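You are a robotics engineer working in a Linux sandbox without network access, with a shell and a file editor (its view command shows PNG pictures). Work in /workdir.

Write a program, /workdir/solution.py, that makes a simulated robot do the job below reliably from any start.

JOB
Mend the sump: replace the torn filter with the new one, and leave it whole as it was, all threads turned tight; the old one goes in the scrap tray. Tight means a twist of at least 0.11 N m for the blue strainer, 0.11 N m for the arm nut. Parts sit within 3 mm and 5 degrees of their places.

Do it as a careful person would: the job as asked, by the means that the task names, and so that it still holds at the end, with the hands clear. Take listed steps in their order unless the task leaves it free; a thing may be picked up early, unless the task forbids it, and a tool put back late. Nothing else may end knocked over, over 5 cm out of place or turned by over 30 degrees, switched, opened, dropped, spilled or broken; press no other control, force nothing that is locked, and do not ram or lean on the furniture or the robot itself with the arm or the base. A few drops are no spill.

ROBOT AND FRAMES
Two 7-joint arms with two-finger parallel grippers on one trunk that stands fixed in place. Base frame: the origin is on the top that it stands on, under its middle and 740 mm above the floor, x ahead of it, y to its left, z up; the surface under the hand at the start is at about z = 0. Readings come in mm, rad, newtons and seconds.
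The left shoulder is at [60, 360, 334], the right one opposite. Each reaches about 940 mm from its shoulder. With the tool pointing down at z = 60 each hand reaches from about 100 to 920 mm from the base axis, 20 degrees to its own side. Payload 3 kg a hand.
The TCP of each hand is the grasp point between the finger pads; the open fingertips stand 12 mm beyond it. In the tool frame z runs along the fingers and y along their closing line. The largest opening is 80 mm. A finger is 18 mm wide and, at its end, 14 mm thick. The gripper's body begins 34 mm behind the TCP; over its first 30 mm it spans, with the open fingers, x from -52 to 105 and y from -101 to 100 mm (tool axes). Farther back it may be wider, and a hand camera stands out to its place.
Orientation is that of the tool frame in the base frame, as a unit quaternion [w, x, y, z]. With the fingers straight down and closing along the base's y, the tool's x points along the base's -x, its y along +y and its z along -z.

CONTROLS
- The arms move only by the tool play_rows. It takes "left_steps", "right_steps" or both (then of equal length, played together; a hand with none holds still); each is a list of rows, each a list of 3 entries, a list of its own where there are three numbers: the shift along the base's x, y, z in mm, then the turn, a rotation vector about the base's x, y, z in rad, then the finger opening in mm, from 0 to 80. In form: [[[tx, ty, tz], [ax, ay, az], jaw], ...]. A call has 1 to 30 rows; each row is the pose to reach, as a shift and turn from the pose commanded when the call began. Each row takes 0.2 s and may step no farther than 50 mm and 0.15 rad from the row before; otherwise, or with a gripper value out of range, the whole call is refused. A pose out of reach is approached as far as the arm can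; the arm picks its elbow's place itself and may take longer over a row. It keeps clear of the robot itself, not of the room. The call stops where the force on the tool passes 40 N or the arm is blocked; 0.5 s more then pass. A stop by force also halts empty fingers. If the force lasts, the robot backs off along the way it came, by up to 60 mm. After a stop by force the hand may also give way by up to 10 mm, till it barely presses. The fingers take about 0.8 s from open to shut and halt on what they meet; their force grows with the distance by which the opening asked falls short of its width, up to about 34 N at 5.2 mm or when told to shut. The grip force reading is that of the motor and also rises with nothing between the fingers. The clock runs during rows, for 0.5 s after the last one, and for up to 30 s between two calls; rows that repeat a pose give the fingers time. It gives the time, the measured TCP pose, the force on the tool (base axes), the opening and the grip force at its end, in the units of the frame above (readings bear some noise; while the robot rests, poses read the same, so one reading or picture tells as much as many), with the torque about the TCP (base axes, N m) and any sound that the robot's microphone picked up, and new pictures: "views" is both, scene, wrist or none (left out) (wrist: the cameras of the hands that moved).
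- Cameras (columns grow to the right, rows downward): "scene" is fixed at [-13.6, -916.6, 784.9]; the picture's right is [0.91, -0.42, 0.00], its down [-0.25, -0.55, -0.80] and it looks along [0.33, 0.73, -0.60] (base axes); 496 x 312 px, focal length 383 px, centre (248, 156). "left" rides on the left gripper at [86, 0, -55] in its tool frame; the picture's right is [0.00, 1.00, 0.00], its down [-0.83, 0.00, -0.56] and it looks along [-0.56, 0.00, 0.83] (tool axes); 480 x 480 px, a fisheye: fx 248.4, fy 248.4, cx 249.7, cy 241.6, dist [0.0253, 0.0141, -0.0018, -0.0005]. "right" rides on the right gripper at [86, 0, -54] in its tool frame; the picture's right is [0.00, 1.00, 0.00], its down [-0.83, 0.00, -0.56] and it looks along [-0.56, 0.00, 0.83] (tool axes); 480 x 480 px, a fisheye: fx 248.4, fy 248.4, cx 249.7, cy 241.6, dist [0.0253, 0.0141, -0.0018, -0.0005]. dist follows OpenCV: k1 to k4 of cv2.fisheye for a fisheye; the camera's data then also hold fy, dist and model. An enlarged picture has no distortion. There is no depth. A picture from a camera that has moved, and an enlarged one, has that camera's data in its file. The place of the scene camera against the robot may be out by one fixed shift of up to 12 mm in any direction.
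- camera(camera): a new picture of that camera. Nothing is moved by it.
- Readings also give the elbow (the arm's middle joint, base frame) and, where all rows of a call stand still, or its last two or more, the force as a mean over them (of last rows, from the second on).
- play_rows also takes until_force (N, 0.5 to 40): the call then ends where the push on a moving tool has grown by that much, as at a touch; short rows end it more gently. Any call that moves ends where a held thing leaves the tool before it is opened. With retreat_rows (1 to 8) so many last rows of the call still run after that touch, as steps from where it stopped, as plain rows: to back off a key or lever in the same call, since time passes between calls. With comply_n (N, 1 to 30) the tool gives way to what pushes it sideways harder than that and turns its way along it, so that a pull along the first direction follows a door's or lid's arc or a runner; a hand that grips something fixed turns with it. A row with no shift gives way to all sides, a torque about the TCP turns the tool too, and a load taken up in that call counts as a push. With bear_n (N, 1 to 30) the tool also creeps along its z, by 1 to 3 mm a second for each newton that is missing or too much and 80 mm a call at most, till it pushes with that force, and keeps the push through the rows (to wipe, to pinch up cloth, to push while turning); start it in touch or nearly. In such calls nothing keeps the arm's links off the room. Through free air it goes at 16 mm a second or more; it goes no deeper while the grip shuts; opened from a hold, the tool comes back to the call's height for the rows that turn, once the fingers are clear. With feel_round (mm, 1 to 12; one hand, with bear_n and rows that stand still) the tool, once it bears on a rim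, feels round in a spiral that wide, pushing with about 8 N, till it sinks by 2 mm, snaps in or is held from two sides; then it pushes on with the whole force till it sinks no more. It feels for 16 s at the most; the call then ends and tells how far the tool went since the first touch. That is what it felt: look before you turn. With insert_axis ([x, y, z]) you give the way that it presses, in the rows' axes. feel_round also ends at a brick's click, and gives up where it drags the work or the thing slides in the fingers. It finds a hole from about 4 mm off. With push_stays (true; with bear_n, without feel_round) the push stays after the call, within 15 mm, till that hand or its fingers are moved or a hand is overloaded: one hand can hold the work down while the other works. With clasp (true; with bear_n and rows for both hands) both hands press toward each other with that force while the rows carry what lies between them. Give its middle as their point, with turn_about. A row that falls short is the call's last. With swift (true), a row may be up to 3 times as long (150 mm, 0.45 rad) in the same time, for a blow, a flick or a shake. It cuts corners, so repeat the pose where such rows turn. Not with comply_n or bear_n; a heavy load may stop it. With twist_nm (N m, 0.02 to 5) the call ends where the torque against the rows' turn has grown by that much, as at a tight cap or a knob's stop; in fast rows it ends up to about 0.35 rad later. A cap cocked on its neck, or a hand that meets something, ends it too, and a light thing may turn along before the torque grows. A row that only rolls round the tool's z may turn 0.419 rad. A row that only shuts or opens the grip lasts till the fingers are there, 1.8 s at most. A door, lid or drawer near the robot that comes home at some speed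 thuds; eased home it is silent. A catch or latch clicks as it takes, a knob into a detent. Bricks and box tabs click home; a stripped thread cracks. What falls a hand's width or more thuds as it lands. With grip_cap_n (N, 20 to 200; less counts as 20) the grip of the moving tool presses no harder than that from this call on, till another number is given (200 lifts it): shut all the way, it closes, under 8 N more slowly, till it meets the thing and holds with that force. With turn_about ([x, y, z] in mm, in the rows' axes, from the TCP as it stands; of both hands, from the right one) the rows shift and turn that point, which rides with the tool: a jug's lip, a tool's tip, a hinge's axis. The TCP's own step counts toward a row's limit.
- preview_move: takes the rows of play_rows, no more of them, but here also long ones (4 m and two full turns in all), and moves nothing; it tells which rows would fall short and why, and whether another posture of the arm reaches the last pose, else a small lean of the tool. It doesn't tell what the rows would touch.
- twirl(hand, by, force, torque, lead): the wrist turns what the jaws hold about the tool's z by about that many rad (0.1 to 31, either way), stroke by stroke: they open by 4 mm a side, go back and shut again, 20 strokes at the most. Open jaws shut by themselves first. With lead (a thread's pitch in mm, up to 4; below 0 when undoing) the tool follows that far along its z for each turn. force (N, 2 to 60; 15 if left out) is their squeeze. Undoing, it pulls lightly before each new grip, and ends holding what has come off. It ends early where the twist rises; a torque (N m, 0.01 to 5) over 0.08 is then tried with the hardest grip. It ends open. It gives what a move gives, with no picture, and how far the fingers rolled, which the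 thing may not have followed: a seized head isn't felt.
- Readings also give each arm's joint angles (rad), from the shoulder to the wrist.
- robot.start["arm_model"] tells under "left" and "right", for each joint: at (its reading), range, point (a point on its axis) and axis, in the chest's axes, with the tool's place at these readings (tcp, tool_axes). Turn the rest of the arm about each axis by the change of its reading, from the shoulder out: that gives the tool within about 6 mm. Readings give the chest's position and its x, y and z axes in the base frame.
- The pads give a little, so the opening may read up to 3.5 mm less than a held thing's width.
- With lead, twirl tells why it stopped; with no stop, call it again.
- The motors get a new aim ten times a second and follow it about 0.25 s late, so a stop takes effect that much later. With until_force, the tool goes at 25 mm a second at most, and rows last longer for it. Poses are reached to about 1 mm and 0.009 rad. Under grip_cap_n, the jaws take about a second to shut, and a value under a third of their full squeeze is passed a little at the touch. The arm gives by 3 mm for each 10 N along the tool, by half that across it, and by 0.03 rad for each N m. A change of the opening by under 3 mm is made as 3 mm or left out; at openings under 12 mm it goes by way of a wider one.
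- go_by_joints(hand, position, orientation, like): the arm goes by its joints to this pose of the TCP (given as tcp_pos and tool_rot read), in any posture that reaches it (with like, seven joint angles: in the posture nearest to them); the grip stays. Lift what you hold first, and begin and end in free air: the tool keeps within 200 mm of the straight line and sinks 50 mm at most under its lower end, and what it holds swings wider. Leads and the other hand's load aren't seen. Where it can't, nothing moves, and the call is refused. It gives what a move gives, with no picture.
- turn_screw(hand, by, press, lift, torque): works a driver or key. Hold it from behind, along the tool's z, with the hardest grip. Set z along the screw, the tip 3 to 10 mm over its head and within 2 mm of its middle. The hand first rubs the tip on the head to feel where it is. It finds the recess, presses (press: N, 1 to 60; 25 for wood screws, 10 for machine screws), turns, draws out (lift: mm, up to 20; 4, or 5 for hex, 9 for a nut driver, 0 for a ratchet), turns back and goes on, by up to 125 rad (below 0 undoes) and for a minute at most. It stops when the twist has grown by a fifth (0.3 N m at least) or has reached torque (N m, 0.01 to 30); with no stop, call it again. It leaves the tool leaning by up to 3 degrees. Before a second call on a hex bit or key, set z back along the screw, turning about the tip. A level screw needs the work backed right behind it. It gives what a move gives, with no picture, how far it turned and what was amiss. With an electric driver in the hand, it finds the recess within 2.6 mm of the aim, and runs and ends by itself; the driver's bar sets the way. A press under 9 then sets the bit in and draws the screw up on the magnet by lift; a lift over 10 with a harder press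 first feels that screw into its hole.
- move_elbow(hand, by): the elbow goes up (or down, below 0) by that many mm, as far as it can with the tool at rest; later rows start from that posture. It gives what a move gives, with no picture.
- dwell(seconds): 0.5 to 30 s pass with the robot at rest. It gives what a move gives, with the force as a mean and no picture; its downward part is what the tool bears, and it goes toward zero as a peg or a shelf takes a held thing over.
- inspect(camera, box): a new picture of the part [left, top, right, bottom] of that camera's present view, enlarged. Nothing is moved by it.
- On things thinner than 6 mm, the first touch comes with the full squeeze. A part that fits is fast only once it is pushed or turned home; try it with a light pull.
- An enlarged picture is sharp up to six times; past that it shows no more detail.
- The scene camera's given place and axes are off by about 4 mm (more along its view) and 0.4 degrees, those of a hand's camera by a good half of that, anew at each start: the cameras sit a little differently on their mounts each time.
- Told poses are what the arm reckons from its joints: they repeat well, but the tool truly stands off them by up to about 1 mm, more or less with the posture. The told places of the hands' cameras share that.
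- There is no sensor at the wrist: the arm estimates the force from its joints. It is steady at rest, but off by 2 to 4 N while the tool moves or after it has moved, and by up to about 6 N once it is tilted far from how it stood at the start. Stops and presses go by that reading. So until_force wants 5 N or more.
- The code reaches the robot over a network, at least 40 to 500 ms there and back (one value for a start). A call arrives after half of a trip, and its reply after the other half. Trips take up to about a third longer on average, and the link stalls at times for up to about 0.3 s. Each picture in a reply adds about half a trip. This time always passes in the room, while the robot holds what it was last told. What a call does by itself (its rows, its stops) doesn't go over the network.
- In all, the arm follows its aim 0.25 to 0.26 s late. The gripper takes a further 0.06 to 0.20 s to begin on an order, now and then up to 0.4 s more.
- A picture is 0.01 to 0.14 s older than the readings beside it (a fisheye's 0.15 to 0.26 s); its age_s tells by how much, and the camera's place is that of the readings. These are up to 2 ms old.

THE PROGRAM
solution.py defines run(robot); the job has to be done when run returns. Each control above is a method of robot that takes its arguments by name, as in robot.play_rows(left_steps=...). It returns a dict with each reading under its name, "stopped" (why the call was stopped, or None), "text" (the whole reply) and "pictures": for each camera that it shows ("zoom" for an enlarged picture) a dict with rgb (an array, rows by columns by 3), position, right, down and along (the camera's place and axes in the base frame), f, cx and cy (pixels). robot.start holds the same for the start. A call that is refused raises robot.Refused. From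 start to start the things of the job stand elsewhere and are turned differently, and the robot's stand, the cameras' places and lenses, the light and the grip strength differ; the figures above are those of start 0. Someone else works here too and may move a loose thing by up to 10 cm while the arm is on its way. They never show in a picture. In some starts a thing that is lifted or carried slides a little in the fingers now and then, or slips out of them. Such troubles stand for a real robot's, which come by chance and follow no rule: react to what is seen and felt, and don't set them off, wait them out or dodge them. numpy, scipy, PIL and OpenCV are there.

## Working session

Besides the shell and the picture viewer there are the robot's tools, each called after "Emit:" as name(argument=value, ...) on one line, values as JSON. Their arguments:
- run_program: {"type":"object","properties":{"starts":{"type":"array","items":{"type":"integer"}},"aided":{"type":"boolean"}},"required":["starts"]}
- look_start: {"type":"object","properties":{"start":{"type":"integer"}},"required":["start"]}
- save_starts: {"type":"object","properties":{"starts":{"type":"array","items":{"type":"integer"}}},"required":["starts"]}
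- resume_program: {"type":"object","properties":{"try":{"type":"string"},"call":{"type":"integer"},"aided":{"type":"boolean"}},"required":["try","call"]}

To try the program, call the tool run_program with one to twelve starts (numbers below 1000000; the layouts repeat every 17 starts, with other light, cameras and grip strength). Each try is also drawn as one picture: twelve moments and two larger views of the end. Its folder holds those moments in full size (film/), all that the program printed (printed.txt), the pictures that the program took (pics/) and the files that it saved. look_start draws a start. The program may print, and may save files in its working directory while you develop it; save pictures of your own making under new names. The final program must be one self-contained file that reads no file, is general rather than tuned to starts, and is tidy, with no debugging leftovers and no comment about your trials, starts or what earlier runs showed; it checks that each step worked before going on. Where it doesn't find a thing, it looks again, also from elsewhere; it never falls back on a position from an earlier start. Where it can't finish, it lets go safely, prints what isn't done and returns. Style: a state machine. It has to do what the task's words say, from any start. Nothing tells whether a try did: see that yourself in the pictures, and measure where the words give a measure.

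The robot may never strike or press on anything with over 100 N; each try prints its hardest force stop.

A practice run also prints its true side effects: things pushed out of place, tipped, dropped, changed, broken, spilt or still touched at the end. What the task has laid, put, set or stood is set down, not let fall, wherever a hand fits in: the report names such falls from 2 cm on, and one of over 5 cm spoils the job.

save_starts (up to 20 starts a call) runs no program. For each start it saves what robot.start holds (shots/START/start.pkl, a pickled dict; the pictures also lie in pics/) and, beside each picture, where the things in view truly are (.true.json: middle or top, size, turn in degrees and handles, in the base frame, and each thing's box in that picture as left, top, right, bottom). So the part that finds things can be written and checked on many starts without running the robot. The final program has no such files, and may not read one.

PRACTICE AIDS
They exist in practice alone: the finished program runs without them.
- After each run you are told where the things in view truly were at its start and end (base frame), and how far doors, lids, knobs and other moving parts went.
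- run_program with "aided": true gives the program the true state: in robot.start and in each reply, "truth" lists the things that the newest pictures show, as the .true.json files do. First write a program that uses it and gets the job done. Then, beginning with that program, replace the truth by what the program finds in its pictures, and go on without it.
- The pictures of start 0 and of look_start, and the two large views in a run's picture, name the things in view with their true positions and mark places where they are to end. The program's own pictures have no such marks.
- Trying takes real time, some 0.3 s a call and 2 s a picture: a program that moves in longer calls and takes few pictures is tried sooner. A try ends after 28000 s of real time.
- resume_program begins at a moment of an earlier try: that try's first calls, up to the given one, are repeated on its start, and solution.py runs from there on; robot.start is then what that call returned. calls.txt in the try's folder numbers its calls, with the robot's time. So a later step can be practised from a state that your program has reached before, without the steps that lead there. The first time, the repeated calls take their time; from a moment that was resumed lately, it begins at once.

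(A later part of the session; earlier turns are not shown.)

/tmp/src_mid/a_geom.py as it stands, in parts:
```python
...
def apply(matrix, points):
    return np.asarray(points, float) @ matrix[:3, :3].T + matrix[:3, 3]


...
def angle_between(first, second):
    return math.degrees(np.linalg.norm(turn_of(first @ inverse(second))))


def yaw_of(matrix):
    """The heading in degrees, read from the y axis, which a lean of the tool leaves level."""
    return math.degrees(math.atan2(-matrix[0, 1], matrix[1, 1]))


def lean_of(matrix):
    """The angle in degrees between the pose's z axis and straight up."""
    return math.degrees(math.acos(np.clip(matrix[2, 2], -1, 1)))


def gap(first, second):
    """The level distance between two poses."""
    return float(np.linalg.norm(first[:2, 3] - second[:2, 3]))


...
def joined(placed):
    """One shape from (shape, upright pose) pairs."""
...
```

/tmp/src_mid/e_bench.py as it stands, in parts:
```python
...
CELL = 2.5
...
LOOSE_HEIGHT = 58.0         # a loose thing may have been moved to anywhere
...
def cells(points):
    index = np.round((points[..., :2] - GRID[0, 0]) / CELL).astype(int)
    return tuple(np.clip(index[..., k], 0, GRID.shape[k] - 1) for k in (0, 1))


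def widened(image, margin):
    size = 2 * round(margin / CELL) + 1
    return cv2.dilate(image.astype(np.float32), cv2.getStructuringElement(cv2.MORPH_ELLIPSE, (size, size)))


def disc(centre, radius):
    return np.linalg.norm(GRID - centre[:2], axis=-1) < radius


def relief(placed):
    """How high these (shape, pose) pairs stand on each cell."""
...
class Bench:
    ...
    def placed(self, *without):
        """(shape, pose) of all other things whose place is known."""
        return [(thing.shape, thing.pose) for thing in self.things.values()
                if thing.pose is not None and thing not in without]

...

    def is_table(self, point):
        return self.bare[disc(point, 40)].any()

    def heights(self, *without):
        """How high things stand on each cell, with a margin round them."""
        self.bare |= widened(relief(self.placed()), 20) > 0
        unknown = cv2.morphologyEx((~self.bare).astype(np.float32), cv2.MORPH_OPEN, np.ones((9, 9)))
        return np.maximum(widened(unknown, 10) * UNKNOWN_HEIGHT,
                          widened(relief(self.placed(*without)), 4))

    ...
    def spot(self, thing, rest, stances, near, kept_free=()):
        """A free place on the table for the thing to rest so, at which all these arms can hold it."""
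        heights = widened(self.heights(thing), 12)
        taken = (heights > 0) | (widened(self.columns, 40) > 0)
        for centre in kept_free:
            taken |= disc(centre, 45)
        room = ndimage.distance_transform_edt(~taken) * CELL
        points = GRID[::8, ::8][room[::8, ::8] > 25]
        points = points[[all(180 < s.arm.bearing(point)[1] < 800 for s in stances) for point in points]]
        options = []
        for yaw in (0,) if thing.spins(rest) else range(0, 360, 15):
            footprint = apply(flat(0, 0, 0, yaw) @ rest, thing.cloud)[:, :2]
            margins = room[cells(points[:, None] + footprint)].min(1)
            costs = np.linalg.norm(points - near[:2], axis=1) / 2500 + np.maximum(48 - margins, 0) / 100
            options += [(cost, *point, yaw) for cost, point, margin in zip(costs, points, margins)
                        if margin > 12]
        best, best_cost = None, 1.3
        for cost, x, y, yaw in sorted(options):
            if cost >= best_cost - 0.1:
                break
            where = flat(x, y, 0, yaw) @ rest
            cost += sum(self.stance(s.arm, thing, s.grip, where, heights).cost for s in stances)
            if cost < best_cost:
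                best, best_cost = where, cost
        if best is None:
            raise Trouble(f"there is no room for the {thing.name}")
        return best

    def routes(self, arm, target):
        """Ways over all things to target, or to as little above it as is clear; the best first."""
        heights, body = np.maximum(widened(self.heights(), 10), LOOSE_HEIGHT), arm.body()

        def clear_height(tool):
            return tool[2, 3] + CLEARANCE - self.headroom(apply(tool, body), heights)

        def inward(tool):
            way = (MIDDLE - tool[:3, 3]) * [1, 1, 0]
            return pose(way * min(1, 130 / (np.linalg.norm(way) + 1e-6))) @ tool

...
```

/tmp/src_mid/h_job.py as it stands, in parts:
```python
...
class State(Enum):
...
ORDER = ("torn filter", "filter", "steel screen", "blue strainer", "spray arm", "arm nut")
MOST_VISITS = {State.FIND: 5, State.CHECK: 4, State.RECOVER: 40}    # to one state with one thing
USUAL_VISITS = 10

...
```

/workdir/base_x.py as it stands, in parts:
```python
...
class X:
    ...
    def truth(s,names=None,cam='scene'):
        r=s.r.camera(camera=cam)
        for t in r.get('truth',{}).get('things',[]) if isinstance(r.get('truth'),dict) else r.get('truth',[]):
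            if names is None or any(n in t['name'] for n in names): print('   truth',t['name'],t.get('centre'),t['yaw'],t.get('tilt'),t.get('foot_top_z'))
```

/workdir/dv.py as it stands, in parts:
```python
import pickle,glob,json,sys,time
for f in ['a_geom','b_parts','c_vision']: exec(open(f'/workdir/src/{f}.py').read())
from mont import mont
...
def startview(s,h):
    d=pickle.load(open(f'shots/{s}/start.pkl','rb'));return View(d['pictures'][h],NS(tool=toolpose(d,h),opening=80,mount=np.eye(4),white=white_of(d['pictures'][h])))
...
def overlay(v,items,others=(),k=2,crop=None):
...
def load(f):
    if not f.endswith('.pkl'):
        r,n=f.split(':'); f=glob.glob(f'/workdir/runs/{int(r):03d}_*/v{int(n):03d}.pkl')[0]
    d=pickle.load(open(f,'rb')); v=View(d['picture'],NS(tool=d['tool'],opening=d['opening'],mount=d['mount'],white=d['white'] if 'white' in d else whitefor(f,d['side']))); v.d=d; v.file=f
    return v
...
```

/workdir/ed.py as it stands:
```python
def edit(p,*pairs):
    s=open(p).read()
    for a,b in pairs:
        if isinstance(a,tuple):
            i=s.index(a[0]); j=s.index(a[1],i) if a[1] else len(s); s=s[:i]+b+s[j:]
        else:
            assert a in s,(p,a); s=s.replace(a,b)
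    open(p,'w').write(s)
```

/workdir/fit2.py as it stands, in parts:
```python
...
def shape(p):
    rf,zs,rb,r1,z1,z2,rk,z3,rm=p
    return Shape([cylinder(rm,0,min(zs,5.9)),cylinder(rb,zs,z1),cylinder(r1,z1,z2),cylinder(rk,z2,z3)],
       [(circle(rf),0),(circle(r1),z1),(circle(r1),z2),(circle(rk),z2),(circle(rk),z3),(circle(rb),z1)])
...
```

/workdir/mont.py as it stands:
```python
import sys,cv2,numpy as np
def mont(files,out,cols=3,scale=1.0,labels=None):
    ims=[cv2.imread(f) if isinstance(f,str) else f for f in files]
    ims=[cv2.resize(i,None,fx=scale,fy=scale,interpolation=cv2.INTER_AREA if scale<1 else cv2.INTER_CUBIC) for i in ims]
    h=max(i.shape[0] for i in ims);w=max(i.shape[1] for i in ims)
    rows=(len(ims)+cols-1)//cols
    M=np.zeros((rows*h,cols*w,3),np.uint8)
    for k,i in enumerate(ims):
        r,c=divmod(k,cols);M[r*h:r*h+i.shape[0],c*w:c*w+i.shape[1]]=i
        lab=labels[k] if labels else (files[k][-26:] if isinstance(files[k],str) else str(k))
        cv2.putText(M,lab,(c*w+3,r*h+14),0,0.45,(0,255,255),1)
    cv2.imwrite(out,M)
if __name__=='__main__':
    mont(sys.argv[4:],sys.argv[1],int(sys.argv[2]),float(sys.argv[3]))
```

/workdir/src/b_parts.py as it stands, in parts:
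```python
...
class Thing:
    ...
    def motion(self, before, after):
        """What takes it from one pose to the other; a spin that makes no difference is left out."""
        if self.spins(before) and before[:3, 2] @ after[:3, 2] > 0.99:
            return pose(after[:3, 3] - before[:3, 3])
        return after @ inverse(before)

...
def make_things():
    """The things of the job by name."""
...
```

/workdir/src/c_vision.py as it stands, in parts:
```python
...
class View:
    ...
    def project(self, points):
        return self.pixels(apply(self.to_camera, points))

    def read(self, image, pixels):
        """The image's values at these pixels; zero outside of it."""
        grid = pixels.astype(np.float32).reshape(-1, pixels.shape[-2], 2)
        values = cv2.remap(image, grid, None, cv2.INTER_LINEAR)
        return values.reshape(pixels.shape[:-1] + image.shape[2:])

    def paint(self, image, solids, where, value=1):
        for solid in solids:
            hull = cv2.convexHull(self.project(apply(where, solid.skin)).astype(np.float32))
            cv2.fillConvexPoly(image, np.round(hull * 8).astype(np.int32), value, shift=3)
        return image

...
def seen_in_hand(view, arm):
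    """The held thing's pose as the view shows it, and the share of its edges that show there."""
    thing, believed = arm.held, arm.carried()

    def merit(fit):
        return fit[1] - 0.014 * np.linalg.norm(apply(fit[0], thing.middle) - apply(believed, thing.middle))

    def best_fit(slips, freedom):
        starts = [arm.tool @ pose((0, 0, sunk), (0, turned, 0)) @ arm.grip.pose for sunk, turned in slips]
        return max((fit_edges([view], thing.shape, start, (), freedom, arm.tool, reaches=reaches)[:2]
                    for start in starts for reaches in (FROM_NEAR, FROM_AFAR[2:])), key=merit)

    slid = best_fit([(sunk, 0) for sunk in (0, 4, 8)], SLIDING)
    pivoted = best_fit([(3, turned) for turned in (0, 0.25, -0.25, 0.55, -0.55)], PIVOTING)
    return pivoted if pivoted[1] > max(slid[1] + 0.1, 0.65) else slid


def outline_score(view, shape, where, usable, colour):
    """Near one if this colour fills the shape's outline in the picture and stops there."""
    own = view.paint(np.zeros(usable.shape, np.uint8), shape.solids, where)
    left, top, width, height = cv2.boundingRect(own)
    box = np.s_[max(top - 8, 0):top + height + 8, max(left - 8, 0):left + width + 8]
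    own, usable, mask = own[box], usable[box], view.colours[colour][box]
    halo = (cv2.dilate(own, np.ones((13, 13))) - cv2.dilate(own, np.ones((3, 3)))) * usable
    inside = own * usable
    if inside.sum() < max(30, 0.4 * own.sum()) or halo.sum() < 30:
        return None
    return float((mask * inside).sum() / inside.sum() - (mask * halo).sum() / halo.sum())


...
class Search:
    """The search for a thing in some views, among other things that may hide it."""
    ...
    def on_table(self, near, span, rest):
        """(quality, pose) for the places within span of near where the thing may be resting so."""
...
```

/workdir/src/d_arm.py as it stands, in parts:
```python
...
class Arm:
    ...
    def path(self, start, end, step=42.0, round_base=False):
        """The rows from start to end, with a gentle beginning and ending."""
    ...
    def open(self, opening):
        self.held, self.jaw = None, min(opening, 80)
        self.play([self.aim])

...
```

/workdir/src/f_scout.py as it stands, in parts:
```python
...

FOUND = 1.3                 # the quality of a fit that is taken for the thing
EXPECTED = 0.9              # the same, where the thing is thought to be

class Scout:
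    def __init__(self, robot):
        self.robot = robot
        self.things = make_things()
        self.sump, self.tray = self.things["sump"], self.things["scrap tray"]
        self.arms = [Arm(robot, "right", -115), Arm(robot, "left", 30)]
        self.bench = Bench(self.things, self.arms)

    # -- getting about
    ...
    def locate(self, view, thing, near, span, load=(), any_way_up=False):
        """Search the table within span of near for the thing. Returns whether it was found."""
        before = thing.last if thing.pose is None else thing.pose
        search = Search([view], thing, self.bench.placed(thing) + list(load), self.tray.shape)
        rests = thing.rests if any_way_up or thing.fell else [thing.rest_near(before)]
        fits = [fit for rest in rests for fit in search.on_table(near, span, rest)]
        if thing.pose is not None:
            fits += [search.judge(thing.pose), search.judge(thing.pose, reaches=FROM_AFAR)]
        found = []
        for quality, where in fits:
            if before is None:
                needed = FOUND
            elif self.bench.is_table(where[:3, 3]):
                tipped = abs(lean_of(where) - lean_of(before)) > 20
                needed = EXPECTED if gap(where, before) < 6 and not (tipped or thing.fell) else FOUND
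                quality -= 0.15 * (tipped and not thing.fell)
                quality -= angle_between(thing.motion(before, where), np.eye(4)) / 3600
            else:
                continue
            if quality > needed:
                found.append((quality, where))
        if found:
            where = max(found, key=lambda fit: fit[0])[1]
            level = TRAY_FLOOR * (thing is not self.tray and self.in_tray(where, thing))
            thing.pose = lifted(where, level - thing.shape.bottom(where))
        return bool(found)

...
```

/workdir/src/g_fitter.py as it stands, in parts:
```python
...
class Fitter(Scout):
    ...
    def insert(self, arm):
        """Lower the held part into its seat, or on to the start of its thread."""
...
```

```bash
cd /workdir && cat > /tmp/e5.py <<'EOF'
import sys; sys.path.insert(0,'/workdir')
from ed import edit
edit('src/c_vision.py',
('''    return pivoted if pivoted[1] > max(slid[1] + 0.1, 0.65) else slid
''','''    has_pivoted = pivoted[1] > max(slid[1] + 0.1, 0.62) and angle_between(pivoted[0], believed) > 5
    return pivoted if has_pivoted else slid
'''))
edit('src/e_bench.py',
('def heights(self, *without):','def heights(self, *without, margin=4):'),
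('widened(unknown, 10)','widened(unknown, 15)'),
('widened(relief(self.placed(*without)), 4))','widened(relief(self.placed(*without)), margin))'),
('np.maximum(widened(self.heights(), 10), LOOSE_HEIGHT)','np.maximum(self.heights(margin=14), LOOSE_HEIGHT)'),
('''        options = []
        for yaw in (0,)''','''        cramped = np.maximum(130 - ndimage.distance_transform_edt(~self.columns)[cells(points)] * CELL, 0)
        distant = np.linalg.norm(points - near[:2], axis=1)
        options = []
        for yaw in (0,)'''),
('costs = np.linalg.norm(points - near[:2], axis=1) / 2500 + np.maximum(48 - margins, 0) / 100','costs = distant / 2500 + cramped / 300 + np.maximum(48 - margins, 0) / 100'))
edit('src/h_job.py',
('State.FIND: 5, State.CHECK: 4, State.RECOVER: 40','State.FIND: 6, State.CHECK: 4, State.RECOVER: 60'),
('USUAL_VISITS = 10','USUAL_VISITS = 15'))
EOF
python3 /tmp/e5.py; cat > ev_start.py <<'EOF'
from dv import *
T=make_things()
import os
sh=joined([(T['sump'].shape,np.eye(4))]+[(t.shape,t.seat) for t in T.values() if t.seated])
whole=Thing('whole sump',sh,'any')
def ev(v,tag,truth):
    oth=[]; out=[]
    for th,nm in ((whole,'steel screen'),(T['scrap tray'],'scrap tray'),(T['filter'],'filter')):
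        r=sorted(Search([v],th,oth,T['scrap tray'].shape).on_table(v.eye,600,th.rests[0]),key=lambda e:-e[0])
        if r and r[0][0]>0.9:
            q,w=r[0]; t=truth.get(nm); e=np.linalg.norm(w[:2,3]-t['centre'][:2]) if t else -1
            bad=e>15 or e<0 or (th is whole and abs(yaw_of(w))>5)
            out.append(f"{nm[-6:]} {q:.2f} e{e:.0f}{' BAD' if bad else ''}"+(f" 2nd {r[1][0]:.2f}" if th is whole and len(r)>1 else ''))
            if q>1.3: oth.append((th.shape,w))
    print(tag,' | '.join(out))
for s in sys.argv[1:]:
    tr={}
    for h in ('left','right','scene'):
        j=json.load(open(glob.glob(f'shots/{s}/pics/*{h}.true.json')[0])); j=j['things'] if isinstance(j,dict) else j
        tr.update({x['name']:x for x in j if 'centre' in x})
    for h in ('right','left'): ev(startview(s,h),f'{s}{h[0]}',tr)
EOF
time python3 ev_start.py $(seq 0 16) 40 41 42 43 44 45 46 47
```

```text
0r screen 1.74 e2 2nd 1.57 | p tray 1.60 e5 | filter 1.70 e3
0l screen 1.83 e2 2nd 1.61 | p tray 1.86 e7
1r screen 1.80 e4 2nd 1.48 | p tray 1.45 e2
1l screen 1.80 e3 2nd 1.36 | p tray 1.81 e5
2r screen 1.82 e3 2nd 1.53 | p tray 1.51 e5 | filter 1.87 e2
2l screen 1.79 e1 2nd 1.35
3r screen 1.73 e3 2nd 1.36 | p tray 1.61 e-1 BAD | filter 1.10 e6
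3l screen 1.70 e3 2nd 1.43 | p tray 1.79 e-1 BAD
4r screen 1.71 e2 2nd 1.63 | p tray 1.71 e2 | filter 1.92 e2
4l screen 1.67 e4 2nd 1.22 | p tray 1.74 e2 | filter 0.97 e4
5r screen 1.74 e6 2nd 1.61 | p tray 1.60 e-1 BAD | filter 1.82 e5
5l screen 1.69 e4 2nd 1.19 | p tray 1.58 e-1 BAD | filter 1.91 e3
6r screen 1.82 e1 2nd 1.66 | p tray 1.50 e6 | filter 1.86 e1
6l screen 1.73 e2 2nd 1.24 | p tray 1.74 e3 | filter 0.90 e408 BAD
7r screen 1.74 e3 2nd 1.50 | p tray 1.62 e1 | filter 1.58 e2
7l screen 1.64 e3 2nd 1.21 | p tray 1.80 e8
8r screen 1.83 e4 2nd 1.63 | p tray 1.62 e4 | filter 1.87 e4
8l screen 1.72 e1 2nd 1.35 | p tray 1.74 e3 | filter 1.99 e1
9r screen 1.86 e6 2nd 1.55 | p tray 1.57 e7 | filter 1.08 e12
9l screen 1.62 e1 2nd 1.26 | p tray 1.60 e3 | filter 1.00 e3
10r screen 1.71 e1 2nd 1.38 | p tray 1.47 e4 | filter 1.84 e2
10l screen 1.25 e5 BAD 2nd 1.02 | p tray 1.16 e6 | filter 1.85 e4
11r screen 1.77 e3 2nd 1.56 | p tray 1.59 e6
11l p tray 1.73 e6
12r screen 1.80 e4 BAD 2nd 1.76 | p tray 1.66 e-1 BAD | filter 1.04 e377 BAD
12l screen 1.57 e2 2nd 0.00
13r screen 1.84 e4 2nd 1.50 | p tray 1.79 e5 | filter 1.99 e3
13l screen 1.82 e4 2nd 1.76
14r screen 1.81 e2 2nd 1.53 | p tray 1.63 e-1 BAD | filter 1.22 e9
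14l screen 1.70 e2 2nd 1.51 | filter 1.40 e909 BAD
15r p tray 1.74 e1
15l screen 1.60 e3 2nd 1.21 | p tray 1.77 e11
16r screen 1.72 e5 2nd 1.54 | p tray 1.74 e1
16l screen 1.66 e4 2nd 1.19 | p tray 1.62 e7
40r screen 1.79 e2 2nd 1.73 | p tray 1.71 e1 | filter 1.94 e2
40l p tray 1.74 e9 | filter 1.00 e361 BAD
41r screen 1.77 e4 2nd 1.39 | p tray 1.44 e5 | filter 0.93 e11
41l screen 1.73 e3 2nd 1.27 | p tray 1.64 e6
42r screen 1.85 e5 2nd 1.63 | p tray 1.66 e1 | filter 1.84 e5
42l screen 1.70 e3 2nd 1.27 | p tray 1.81 e5 | filter 2.00 e3
43r screen 1.72 e5 2nd 1.51 | p tray 1.43 e6 | filter 1.69 e4
43l screen 1.73 e2 2nd 1.19 | p tray 1.60 e5 | filter 1.82 e5
44r screen 1.69 e2 2nd 1.36 | p tray 1.51 e4 | filter 1.82 e2
44l screen 1.53 e1 2nd 1.23 | p tray 1.74 e1 | filter 1.84 e1
45r screen 1.78 e3 2nd 1.55 | p tray 1.63 e2 | filter 1.18 e459 BAD
45l screen 1.60 e3 2nd 1.25 | p tray 1.57 e5
46r p tray 1.53 e3 | filter 1.17 e-1 BAD
46l filter 1.07 e-1 BAD
47r screen 1.63 e6 2nd 1.32 | p tray 1.58 e4 | filter 1.67 e6
47l screen 1.69 e2 2nd 1.38
real	0m51.862s
user	0m51.120s
sys	0m0.566s
```

```bash
cd /workdir && cat > /tmp/h.py <<'EOF'
import sys; sys.path.insert(0,'/workdir')
from dv import *
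T=make_things(); ims=[]
for s,h in ((14,'left'),(45,'right'),(46,'right')):
    v=startview(s,h); th=T['filter']
    r=sorted(Search([v],th,[],None).on_table(v.eye,600,th.rests[0]),key=lambda e:-e[0])
    for q,w in r[:2]: print(s,h,round(q,2),w[:3,3].round(),v.eye.round())
    ims.append(cv2.resize(overlay(v,[(th.shape,w) for q,w in r[:2]]),(520,520)))
cv2.imwrite('/tmp/m.png',np.hstack(ims))
j=json.load(open(glob.glob(f'shots/3/pics/*right.true.json')[0])); j=j['things'] if isinstance(j,dict) else j
print([(x['name'],list(x)[1:4]) for x in j])
EOF
python3 /tmp/h.py
```

```text
14 left 1.4 [331. 465.  -0.] [399.  -0. 430.]
14 left 0.83 [ 382. -144.   -0.] [399.  -0. 430.]
45 right 1.22 [447.  90.  -0.] [ 382. -366.  415.]
45 right 0.0 [565.  80.  -0.] [ 382. -366.  415.]
46 right 1.17 [623.  53.   0.] [ 392. -486.  388.]
46 right 0.0 [ 378. -157.   -0.] [ 392. -486.  388.]
[('filter', ['centre', 'size', 'yaw']), ('steel screen', ['centre', 'size', 'yaw']), ('spray arm', ['centre', 'size', 'yaw']), ('blue strainer', ['centre', 'size', 'yaw']), ('arm nut', ['centre', 'size', 'yaw']), ('scrap tray', ['top', 'size', 'yaw']), ('sump leaflet', ['centre', 'size', 'yaw'])]
```

View /tmp/m.png

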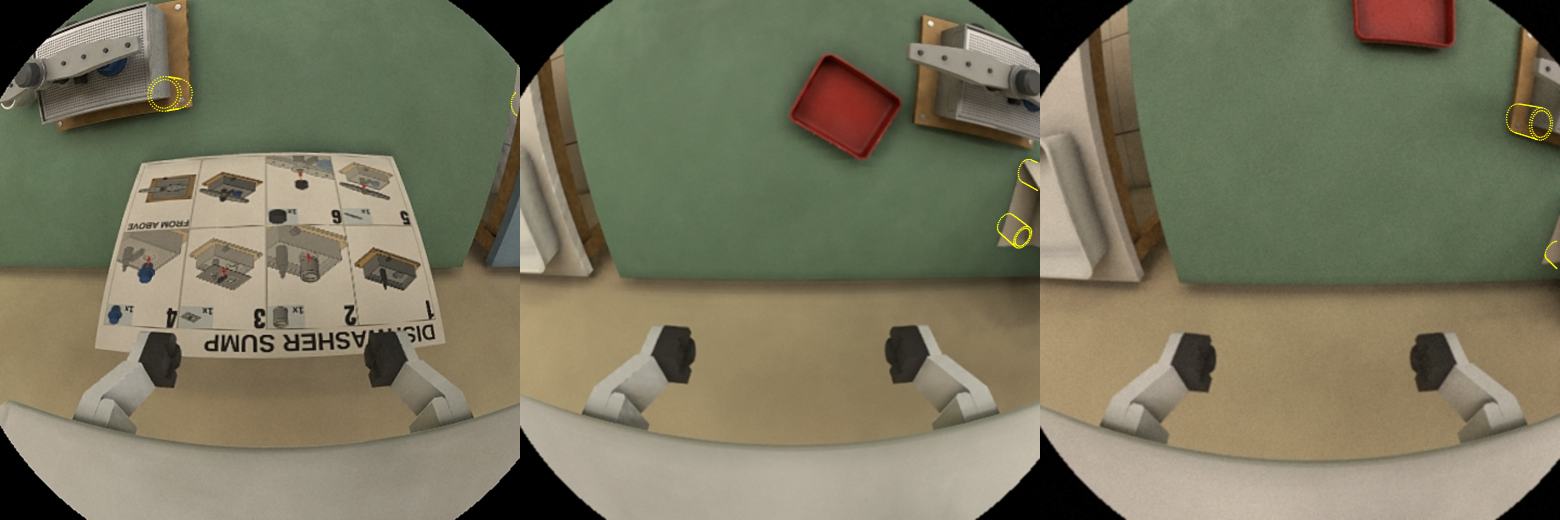

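```bash
cd /workdir && cat > /tmp/e6.py <<'EOF'
import sys; sys.path.insert(0,'/workdir')
from ed import edit
edit('src/c_vision.py',
('''    own = view.paint(np.zeros(usable.shape, np.uint8), shape.solids, where)
''','''    if view.read(usable, view.project(apply(where, shape.corners))).mean() < 0.45:
        return None
    own = view.paint(np.zeros(usable.shape, np.uint8), shape.solids, where)
'''),
('if inside.sum() < max(30, 0.4 * own.sum()) or halo.sum() < 30:','if min(inside.sum(), halo.sum()) < 30:'))
edit('src/f_scout.py',
(('FOUND = 1.3','class Scout'),'''def quality_needed(distance):
    """How well a fit must do to be taken for a thing, this far from where the thing is expected."""
    return 0.9 if distance < 6 else 1.28 if distance < 130 else 1.42


'''),
(('        found = []\n        for quality, where in fits','        if found:'),'''        found = []
        for quality, where in fits:
            distance = math.inf if before is None else gap(where, before)
            if thing.fell:
                distance = max(distance, 10)
            elif before is not None and abs(lean_of(where) - lean_of(before)) > 20:
                quality, distance = quality - 0.15, max(distance, 10)
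            if quality > quality_needed(distance) and self.bench.is_table(where[:3, 3], thing.radius + 15):
                turned = 0 if before is None else angle_between(thing.motion(before, where), np.eye(4))
                found.append((quality - turned / 3600, where))
'''))
edit('src/e_bench.py',
('''    def is_table(self, point):
        return self.bare[disc(point, 40)].any()''','''    def is_table(self, point, radius):
        return self.bare[disc(point, radius)].any()'''))
EOF
python3 /tmp/e6.py; sed -i 's/if q>1.3:/if q>1.42:/; s/r\[0\]\[0\]>0.9/r[0][0]>1.2/; s/ if '"'"'centre'"'"' in x})/ for x in [dict(x,centre=x.get("centre",x.get("top")))] if x["centre"]})/' ev_start.py; python3 ev_start.py 3 10 12 14 45 46 40 9 | cut -c1-150; python3 ev_sight.py 024 025 | grep -v start32 | grep -v start40; ./build.sh
```

```text
3r screen 1.73 e3 2nd 1.36 | p tray 1.61 e4
3l screen 1.70 e3 2nd 1.43 | p tray 1.79 e5
10r screen 1.71 e1 2nd 1.38 | p tray 1.47 e4 | filter 1.84 e2
10l screen 1.25 e5 BAD 2nd 1.02 | filter 1.85 e4
12r p tray 1.66 e6
12l screen 1.57 e2 2nd 0.00
14r screen 1.81 e2 2nd 1.53 | p tray 1.63 e5 | filter 1.22 e9
14l screen 1.70 e2 2nd 1.51
45r screen 1.78 e3 2nd 1.55 | p tray 1.63 e2
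45l screen 1.60 e3 2nd 1.25 | p tray 1.57 e5
46r p tray 1.53 e3
46l 
40r screen 1.35 e22 BAD 2nd 1.10 | p tray 1.71 e1 | filter 1.94 e2
40l p tray 1.74 e9
9r screen 1.86 e6 2nd 1.55 | p tray 1.57 e7
9l screen 1.62 e1 2nd 1.26 | p tray 1.60 e3
arm nut 39 share [0.   0.75 0.83] outline [0.   0.89 0.93] sum [0.   1.68 1.76] brown [0. 0. 0. 0. 0.] err [ 0.7  1.3 59. ]
     025_start41/v473.pkl share 0.00 outline 0.00 brown 0.00 err 59.0 z 124 0
spray arm 35 share [0.52 0.79 0.83] outline [0.89 0.91 0.95] sum [1.43 1.72 1.79] brown [0. 0. 0. 0. 0.] err [1.  1.8 3.3]
blue strainer 49 share [0.11 0.41 0.77] outline [-0.11  0.72  0.95] sum [-0.    1.14  1.75] brown [0. 0. 0. 0. 0.] err [ 1.2  5.9 47.4]
steel screen 43 share [0.47 0.64 0.93] outline [0.48 0.75 0.84] sum [0.96 1.39 1.76] brown [0. 0. 0. 0. 0.] err [1.2 3.  3.6]
torn filter 80 share [0.   0.78 0.94] outline [0.   0.82 0.92] sum [0.   1.7  1.84] brown [0.   0.38 0.61 0.78 0.89] err [  0.7   1.6 140. ]
filter 55 share [0.58 0.84 0.93] outline [0.17 0.79 0.97] sum [0.75 1.66 1.88] brown [0. 0. 0. 0. 0.] err [ 0.8  1.4 10.1]
     025_start43/v280.pkl share 0.58 outline 0.17 brown 0.00 err 10.1 z 160 0
scrap tray 39 share [0.   0.61 0.74] outline [0.   0.78 0.84] sum [0.   1.45 1.59] brown [0.   0.   0.02 0.03 0.04] err [  2.6   4.5 140. ]
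     024_start23/v480.pkl share 0.68 outline 0.87 brown 0.00 err 4.3 z 199 0
     024_start23/v481.pkl share 0.71 outline 0.88 brown 0.00 err 4.2 z 199 0
     024_start30/v510.pkl share 0.62 outline 0.83 brown 0.03 err 1.1 z 200 0
     024_start30/v511.pkl share 0.62 outline 0.83 brown 0.02 err 1.4 z 200 0
     025_start34/v259.pkl share 0.62 outline 0.79 brown 0.00 err 3.2 z 164 0
     025_start35/v265.pkl share 0.73 outline 0.79 brown 0.03 err 4.5 z 166 0
     025_start35/v516.pkl share 0.59 outline 0.86 brown 0.03 err 3.1 z 200 0
     025_start35/v517.pkl share 0.69 outline 0.82 brown 0.04 err 4.5 z 200 0
     025_start37/v252.pkl share 0.53 outline 0.79 brown 0.03 err 1.2 z 166 0
     025_start41/v385.pkl share 0.77 outline 0.92 brown 0.00 err 9.5 z 265 0
1856 solution.py
```

Emit:
run_program(starts=[32,33,37,40,42,41,44,45,46,47,48,49], aided=true)

```text
start 32: the program ran to its end; ended at 1044 s after 505 calls; force stops 0; side effects: none; picture: runs/027_start32/film.png
truly, at the start (base frame, mm): filter middle [164.0, -166.0, 29.0], turned -148.0 degrees; steel screen middle [370.0, -50.0, 81.0], turned -90.0 degrees; spray arm middle [370.0, -95.0, 123.0], turned -90.0 degrees; blue strainer middle [370.0, -10.0, 72.0], turned -90.0 degrees; arm nut middle [370.0, -95.0, 146.0], turned -90.0 degrees; scrap tray top [348.0, -432.0, 4.0], turned -93.0 degrees; sump leaflet middle [595.0, 90.0, 133.0], turned -86.0 degrees; scrap tray middle [348.0, -432.0, 14.0], turned -93.0 degrees
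truly, at the end (base frame, mm): steel screen middle [370.0, -50.0, 81.0], turned -90.0 degrees; spray arm middle [370.0, -94.0, 123.0], turned -90.0 degrees; blue strainer middle [370.0, -10.0, 72.0], turned -95.0 degrees; arm nut middle [370.0, -95.0, 146.0], turned 12.0 degrees; torn filter middle [351.0, -432.0, 33.0], turned -150.0 degrees; scrap tray top [348.0, -432.0, 4.0], turned -93.0 degrees
@505 CHECK : The sump is mended.

start 33: the program ran to its end; ended at 1086 s after 516 calls; force stops 0; side effects: none; picture: runs/027_start33/film.png
truly, at the start (base frame, mm): filter middle [145.0, -252.0, 29.0], turned 92.0 degrees; steel screen middle [320.0, -50.0, 81.0], turned -90.0 degrees; spray arm middle [320.0, -95.0, 123.0], turned -90.0 degrees; blue strainer middle [320.0, -10.0, 72.0], turned -90.0 degrees; arm nut middle [320.0, -95.0, 146.0], turned -90.0 degrees; scrap tray top [468.0, -386.0, 4.0], turned -58.0 degrees; sump leaflet middle [550.0, 134.0, 133.0], turned -81.0 degrees; scrap tray middle [468.0, -386.0, 14.0], turned -58.0 degrees
truly, at the end (base frame, mm): steel screen middle [321.0, -50.0, 81.0], turned -90.0 degrees; spray arm middle [321.0, -95.0, 123.0], turned -90.0 degrees; blue strainer middle [320.0, -10.0, 72.0], turned -96.0 degrees; arm nut middle [320.0, -95.0, 146.0], turned 156.0 degrees; torn filter middle [468.0, -387.0, 33.0], turned -145.0 degrees; scrap tray top [468.0, -386.0, 4.0], turned -58.0 degrees
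@516 CHECK : The sump is mended.

start 37: the program ran to its end; ended at 904 s after 526 calls; force stops 1, the hardest at 40 N; side effects: none; picture: runs/027_start37/film.png
truly, at the start (base frame, mm): filter middle [245.0, -350.0, 29.0], turned 87.0 degrees; steel screen middle [370.0, -150.0, 81.0], turned -90.0 degrees; spray arm middle [370.0, -195.0, 123.0], turned -90.0 degrees; blue strainer middle [370.0, -110.0, 72.0], turned -90.0 degrees; arm nut middle [370.0, -195.0, 146.0], turned -90.0 degrees; scrap tray top [523.0, -362.0, 4.0], turned -125.0 degrees; sump leaflet middle [586.0, 138.0, 133.0], turned -90.0 degrees; scrap tray middle [523.0, -362.0, 14.0], turned -125.0 degrees
truly, at the end (base frame, mm): steel screen middle [370.0, -150.0, 81.0], turned -90.0 degrees; spray arm middle [370.0, -194.0, 123.0], turned -90.0 degrees; blue strainer middle [370.0, -110.0, 72.0], turned -95.0 degrees; arm nut middle [370.0, -195.0, 146.0], turned 11.0 degrees; torn filter middle [523.0, -363.0, 33.0], turned -19.0 degrees; scrap tray top [523.0, -362.0, 4.0], turned -125.0 degrees
@526 CHECK : The sump is mended.

start 40: the program ran to its end; ended at 935 s after 491 calls; force stops 0; side effects: none; picture: runs/027_start40/film.png
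truly, at the start (base frame, mm): filter middle [254.0, -283.0, 29.0], turned -134.0 degrees; steel screen middle [320.0, -50.0, 81.0], turned -90.0 degrees; spray arm middle [320.0, -95.0, 123.0], turned -90.0 degrees; blue strainer middle [320.0, -10.0, 72.0], turned -90.0 degrees; arm nut middle [320.0, -95.0, 146.0], turned -90.0 degrees; scrap tray top [407.0, -386.0, 4.0], turned -61.0 degrees; sump leaflet middle [526.0, 269.0, 133.0], turned -91.0 degrees; scrap tray middle [407.0, -386.0, 14.0], turned -61.0 degrees
truly, at the end (base frame, mm): steel screen middle [321.0, -50.0, 81.0], turned -90.0 degrees; spray arm middle [321.0, -95.0, 123.0], turned -90.0 degrees; blue strainer middle [320.0, -10.0, 72.0], turned -94.0 degrees; arm nut middle [320.0, -95.0, 146.0], turned 18.0 degrees; torn filter middle [411.0, -385.0, 33.0], turned -125.0 degrees; scrap tray top [407.0, -386.0, 4.0], turned -61.0 degrees
@491 CHECK : The sump is mended.

start 42: the program ran to its end; ended at 964 s after 508 calls; force stops 0; side effects: none; picture: runs/027_start42/film.png
truly, at the start (base frame, mm): filter middle [266.0, -239.0, 29.0], turned 58.0 degrees; steel screen middle [320.0, -50.0, 81.0], turned -90.0 degrees; spray arm middle [320.0, -95.0, 123.0], turned -90.0 degrees; blue strainer middle [320.0, -10.0, 72.0], turned -90.0 degrees; arm nut middle [320.0, -95.0, 146.0], turned -90.0 degrees; scrap tray top [404.0, -423.0, 4.0], turned -67.0 degrees; scrap tray middle [404.0, -423.0, 14.0], turned -67.0 degrees; sump leaflet middle [536.0, 243.0, 133.0], turned -92.0 degrees
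truly, at the end (base frame, mm): steel screen middle [320.0, -50.0, 81.0], turned -90.0 degrees; spray arm middle [321.0, -94.0, 123.0], turned -90.0 degrees; blue strainer middle [320.0, -10.0, 72.0], turned -6.0 degrees; arm nut middle [320.0, -95.0, 146.0], turned 15.0 degrees; torn filter middle [405.0, -424.0, 33.0], turned -161.0 degrees; scrap tray top [404.0, -423.0, 4.0], turned -67.0 degrees
@508 CHECK : The sump is mended.

start 41: the program ran to its end; ended at 1023 s after 601 calls; force stops 0; side effects: none; picture: runs/027_start41/film.png
truly, at the start (base frame, mm): filter middle [235.0, -485.0, 29.0], turned 67.0 degrees; steel screen middle [370.0, -200.0, 81.0], turned -90.0 degrees; spray arm middle [370.0, -245.0, 123.0], turned -90.0 degrees; blue strainer middle [370.0, -160.0, 72.0], turned -90.0 degrees; arm nut middle [370.0, -245.0, 146.0], turned -90.0 degrees; scrap tray top [479.0, -492.0, 4.0], turned -106.0 degrees; sump leaflet middle [577.0, 149.0, 133.0], turned -72.0 degrees; scrap tray middle [479.0, -492.0, 14.0], turned -106.0 degrees
truly, at the end (base frame, mm): steel screen middle [370.0, -201.0, 81.0], turned -90.0 degrees; spray arm middle [370.0, -244.0, 123.0], turned -90.0 degrees; blue strainer middle [370.0, -160.0, 72.0], turned -80.0 degrees; arm nut middle [370.0, -245.0, 146.0], turned 8.0 degrees; torn filter middle [482.0, -493.0, 33.0], turned -154.0 degrees; scrap tray top [479.0, -492.0, 4.0], turned -106.0 degrees
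@276 PUT_IN filter: Trouble: the filter slipped in the right hand.
@601 CHECK : The sump is mended.

start 44: the program ran to its end; ended at 958 s after 504 calls; force stops 0; side effects: none; picture: runs/027_start44/film.png
truly, at the start (base frame, mm): filter middle [418.0, -462.0, 29.0], turned 138.0 degrees; steel screen middle [370.0, -100.0, 81.0], turned -90.0 degrees; spray arm middle [370.0, -145.0, 123.0], turned -90.0 degrees; blue strainer middle [370.0, -60.0, 72.0], turned -90.0 degrees; arm nut middle [370.0, -145.0, 146.0], turned -90.0 degrees; scrap tray top [346.0, -325.0, 4.0], turned 63.0 degrees; sump leaflet middle [609.0, 208.0, 133.0], turned -92.0 degrees; scrap tray middle [346.0, -325.0, 14.0], turned 63.0 degrees
truly, at the end (base frame, mm): steel screen middle [370.0, -100.0, 81.0], turned -90.0 degrees; spray arm middle [371.0, -144.0, 123.0], turned -90.0 degrees; blue strainer middle [370.0, -60.0, 72.0], turned -4.0 degrees; arm nut middle [370.0, -145.0, 146.0], turned 5.0 degrees; torn filter middle [349.0, -326.0, 33.0], turned -112.0 degrees; scrap tray top [346.0, -325.0, 4.0], turned 63.0 degrees
@504 CHECK : The sump is mended.

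start 45: the program ran to its end; ended at 868 s after 514 calls; force stops 0; side effects: none; picture: runs/027_start45/film.png
truly, at the start (base frame, mm): filter middle [80.0, -187.0, 29.0], turned -116.0 degrees; steel screen middle [320.0, -50.0, 81.0], turned -90.0 degrees; spray arm middle [320.0, -95.0, 123.0], turned -90.0 degrees; blue strainer middle [320.0, -10.0, 72.0], turned -90.0 degrees; arm nut middle [320.0, -95.0, 146.0], turned -90.0 degrees; scrap tray top [391.0, -289.0, 4.0], turned 62.0 degrees; scrap tray middle [391.0, -289.0, 14.0], turned 62.0 degrees; sump leaflet middle [513.0, 285.0, 133.0], turned -86.0 degrees
truly, at the end (base frame, mm): steel screen middle [321.0, -50.0, 81.0], turned -90.0 degrees; spray arm middle [321.0, -94.0, 123.0], turned -90.0 degrees; blue strainer middle [320.0, -10.0, 72.0], turned -94.0 degrees; arm nut middle [320.0, -95.0, 146.0], turned 58.0 degrees; torn filter middle [394.0, -289.0, 33.0], turned -108.0 degrees; scrap tray top [391.0, -289.0, 4.0], turned 62.0 degrees
@333 PUT_IN blue strainer: Trouble: the blue strainer has slid in the fingers.
@514 CHECK : The sump is mended.

start 46: the program ran to its end; ended at 1109 s after 565 calls; force stops 0; side effects: none; picture: runs/027_start46/film.png
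truly, at the start (base frame, mm): steel screen middle [320.0, -50.0, 81.0], turned -90.0 degrees; spray arm middle [320.0, -95.0, 123.0], turned -90.0 degrees; blue strainer middle [320.0, -10.0, 72.0], turned -90.0 degrees; arm nut middle [320.0, -95.0, 146.0], turned -90.0 degrees; scrap tray top [256.0, -371.0, 4.0], turned -87.0 degrees; sump leaflet middle [548.0, 231.0, 133.0], turned -86.0 degrees; scrap tray middle [256.0, -371.0, 14.0], turned -87.0 degrees
truly, at the end (base frame, mm): steel screen middle [350.0, -569.0, 11.0], turned -180.0 degrees; spray arm middle [510.0, -330.0, 11.0], turned -135.0 degrees; arm nut middle [471.0, -230.0, 11.0], turned -79.0 degrees; torn filter middle [392.0, -287.0, 29.0], turned -153.0 degrees; scrap tray top [256.0, -371.0, 4.0], turned -87.0 degrees
73 RECOVER : Trouble: the torn filter didn't come to stand.
@378 RECOVER : Trouble: the torn filter didn't come to stand.
@383 RECOVER : Trouble: the torn filter didn't come to stand.
@388 RECOVER : Trouble: the torn filter didn't come to stand.
@393 RECOVER : Trouble: the torn filter didn't come to stand.
@398 RECOVER : Trouble: the torn filter didn't come to stand.
@403 RECOVER : Trouble: the torn filter didn't come to stand.
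@408 RECOVER : Trouble: the torn filter didn't come to stand.
@413 RECOVER : Trouble: the torn filter didn't come to stand.
@418 RECOVER : Trouble: the torn filter didn't come to stand.
@423 RECOVER : Trouble: the torn filter didn't come to stand.
@428 RECOVER : Trouble: the torn filter didn't come to stand.
@433 RECOVER : Trouble: the torn filter didn't come to stand.
@438 RECOVER : Trouble: the torn filter didn't come to stand.
@443 RECOVER : Trouble: the torn filter didn't come to stand.
@448 RECOVER : Trouble: the torn filter didn't come to stand.
@453 RECOVER : Trouble: the torn filter didn't come to stand.
@458 RECOVER : Trouble: the torn filter didn't come to stand.
@463 RECOVER : Trouble: the torn filter didn't come to stand.
@468 RECOVER : Trouble: the torn filter didn't come to stand.
@473 RECOVER : Trouble: the torn filter didn't come to stand.
@478 RECOVER : Trouble: the torn filter didn't come to stand.
@483 RECOVER : Trouble: the torn filter didn't come to stand.
@488 RECOVER : Trouble: the torn filter didn't come to stand.
@493 RECOVER : Trouble: the torn filter didn't come to stand.
@498 RECOVER : Trouble: the torn filter didn't come to stand.
@503 RECOVER : Trouble: the torn filter didn't come to stand.
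@508 RECOVER : Trouble: the torn filter didn't come to stand.
@513 RECOVER : Trouble: the torn filter didn't come to stand.
@518 RECOVER : Trouble: the torn filter didn't come to stand.
@523 RECOVER : Trouble: the torn filter didn't come to stand.
@528 RECOVER : Trouble: the torn filter didn't come to stand.
@533 RECOVER : Trouble: the torn filter didn't come to stand.
@538 RECOVER : Trouble: the torn filter didn't come to stand.
@543 RECOVER : Trouble: the torn filter didn't come to stand.
@548 RECOVER : Trouble: the torn filter didn't come to stand.
@553 RECOVER : Trouble: the torn filter didn't come to stand.
@558 RECOVER : Trouble: the torn filter didn't come to stand.
@558 RECOVER : Giving up: can't free the hands.
@565 RECOVER : Not in place: torn filter, filter, steel screen, blue strainer, spray arm, arm nut

start 47: the program ran to its end; ended at 440 s after 222 calls; force stops 0; side effects: none; picture: runs/027_start47/film.png
truly, at the start (base frame, mm): filter middle [192.0, -229.0, 29.0], turned 29.0 degrees; steel screen middle [370.0, -200.0, 81.0], turned -90.0 degrees; spray arm middle [370.0, -245.0, 123.0], turned -90.0 degrees; blue strainer middle [370.0, -160.0, 72.0], turned -90.0 degrees; arm nut middle [370.0, -245.0, 146.0], turned -90.0 degrees; scrap tray top [302.0, -497.0, 4.0], turned 158.0 degrees; sump leaflet middle [602.0, 72.0, 133.0], turned -98.0 degrees; scrap tray middle [302.0, -497.0, 14.0], turned 158.0 degrees
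truly, at the end (base frame, mm): filter middle [192.0, -229.0, 29.0], turned 29.0 degrees; steel screen middle [590.0, -331.0, 11.0], turned -105.0 degrees; spray arm middle [350.0, 170.0, 11.0], turned -135.0 degrees; blue strainer middle [210.0, -10.0, 25.0], turned 113.0 degrees; arm nut middle [191.0, -110.0, 11.0], turned -97.0 degrees; torn filter middle [370.0, -160.0, 41.0], turned -90.0 degrees
@211 SCRAP torn filter: Trouble: no hand can get at the torn filter or its place.
@213 SCRAP torn filter: Trouble: no hand can get at the torn filter or its place.
@215 SCRAP torn filter: Trouble: no hand can get at the torn filter or its place.
@217 SCRAP torn filter: Trouble: no hand can get at the torn filter or its place.
@219 SCRAP torn filter: Trouble: no hand can get at the torn filter or its place.
@219 SCRAP torn filter: Trouble: no hand can get at the torn filter or its place.
@219 SCRAP torn filter: Trouble: no hand can get at the torn filter or its place.
@219 SCRAP torn filter: Trouble: no hand can get at the torn filter or its place.
@219 SCRAP torn filter: Trouble: no hand can get at the torn filter or its place.
@219 SCRAP torn filter: Trouble: no hand can get at the torn filter or its place.
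@219 SCRAP torn filter: Trouble: no hand can get at the torn filter or its place.
@219 SCRAP torn filter: Trouble: no hand can get at the torn filter or its place.
@219 SCRAP torn filter: Trouble: no hand can get at the torn filter or its place.
@219 SCRAP torn filter: Trouble: no hand can get at the torn filter or its place.
@219 SCRAP torn filter: Trouble: no hand can get at the torn filter or its place.
@219 RECOVER : Giving up: can't put the torn filter in the scrap tray.
@222 RECOVER : Not in place: torn filter, filter, steel screen, blue strainer, spray arm, arm nut

start 48: the program ran to its end; ended at 615 s after 390 calls; force stops 0; side effects: none; picture: runs/027_start48/film.png
truly, at the start (base frame, mm): filter middle [316.0, -443.0, 29.0], turned 9.0 degrees; steel screen middle [320.0, -250.0, 81.0], turned -90.0 degrees; spray arm middle [320.0, -295.0, 123.0], turned -90.0 degrees; blue strainer middle [320.0, -210.0, 72.0], turned -90.0 degrees; arm nut middle [320.0, -295.0, 146.0], turned -90.0 degrees; scrap tray top [176.0, -617.0, 4.0], turned 42.0 degrees; sump leaflet middle [579.0, -5.0, 133.0], turned -89.0 degrees; scrap tray middle [176.0, -617.0, 14.0], turned 42.0 degrees
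truly, at the end (base frame, mm): steel screen middle [320.0, -250.0, 81.0], turned -90.0 degrees; spray arm middle [413.0, -70.0, 13.0], turned -85.0 degrees; blue strainer middle [320.0, -210.0, 72.0], turned -96.0 degrees; torn filter middle [178.0, -617.0, 33.0], turned 139.0 degrees; scrap tray top [176.0, -617.0, 4.0], turned 42.0 degrees
@149 TAKE_OFF spray arm: Trouble: the spray arm slipped in the left hand.
@383 STAND_UP spray arm: Trouble: no hand can get at the spray arm or its place.
@385 STAND_UP spray arm: Trouble: no hand can get at the spray arm or its place.
@387 STAND_UP spray arm: Trouble: no hand can get at the spray arm or its place.
@387 STAND_UP spray arm: Trouble: no hand can get at the spray arm or its place.
@387 STAND_UP spray arm: Trouble: no hand can get at the spray arm or its place.
@387 STAND_UP spray arm: Trouble: no hand can get at the spray arm or its place.
@387 STAND_UP spray arm: Trouble: no hand can get at the spray arm or its place.
@387 STAND_UP spray arm: Trouble: no hand can get at the spray arm or its place.
@387 STAND_UP spray arm: Trouble: no hand can get at the spray arm or its place.
@387 STAND_UP spray arm: Trouble: no hand can get at the spray arm or its place.
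@387 STAND_UP spray arm: Trouble: no hand can get at the spray arm or its place.
@387 STAND_UP spray arm: Trouble: no hand can get at the spray arm or its place.
@387 STAND_UP spray arm: Trouble: no hand can get at the spray arm or its place.
@387 STAND_UP spray arm: Trouble: no hand can get at the spray arm or its place.
@387 STAND_UP spray arm: Trouble: no hand can get at the spray arm or its place.
@387 RECOVER : Giving up: can't stand the spray arm up.
@390 RECOVER : Not in place: spray arm, arm nut

start 49: the program ran to its end; ended at 1029 s after 568 calls; force stops 0; side effects: none; picture: runs/027_start49/film.png
truly, at the start (base frame, mm): filter middle [164.0, -166.0, 29.0], turned -148.0 degrees; steel screen middle [370.0, -50.0, 81.0], turned -90.0 degrees; spray arm middle [370.0, -95.0, 123.0], turned -90.0 degrees; blue strainer middle [370.0, -10.0, 72.0], turned -90.0 degrees; arm nut middle [370.0, -95.0, 146.0], turned -90.0 degrees; scrap tray top [348.0, -432.0, 4.0], turned -93.0 degrees; sump leaflet middle [595.0, 90.0, 133.0], turned -86.0 degrees; scrap tray middle [348.0, -432.0, 14.0], turned -93.0 degrees
truly, at the end (base frame, mm): steel screen middle [370.0, -50.0, 81.0], turned -90.0 degrees; spray arm middle [370.0, -94.0, 123.0], turned -90.0 degrees; blue strainer middle [370.0, -10.0, 72.0], turned 101.0 degrees; arm nut middle [370.0, -95.0, 146.0], turned 1.0 degrees; torn filter middle [348.0, -432.0, 33.0], turned -150.0 degrees; scrap tray top [348.0, -432.0, 4.0], turned -93.0 degrees
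@333 PUT_IN blue strainer: Trouble: no hand can get at the blue strainer or its place.
@568 CHECK : The sump is mended.
```

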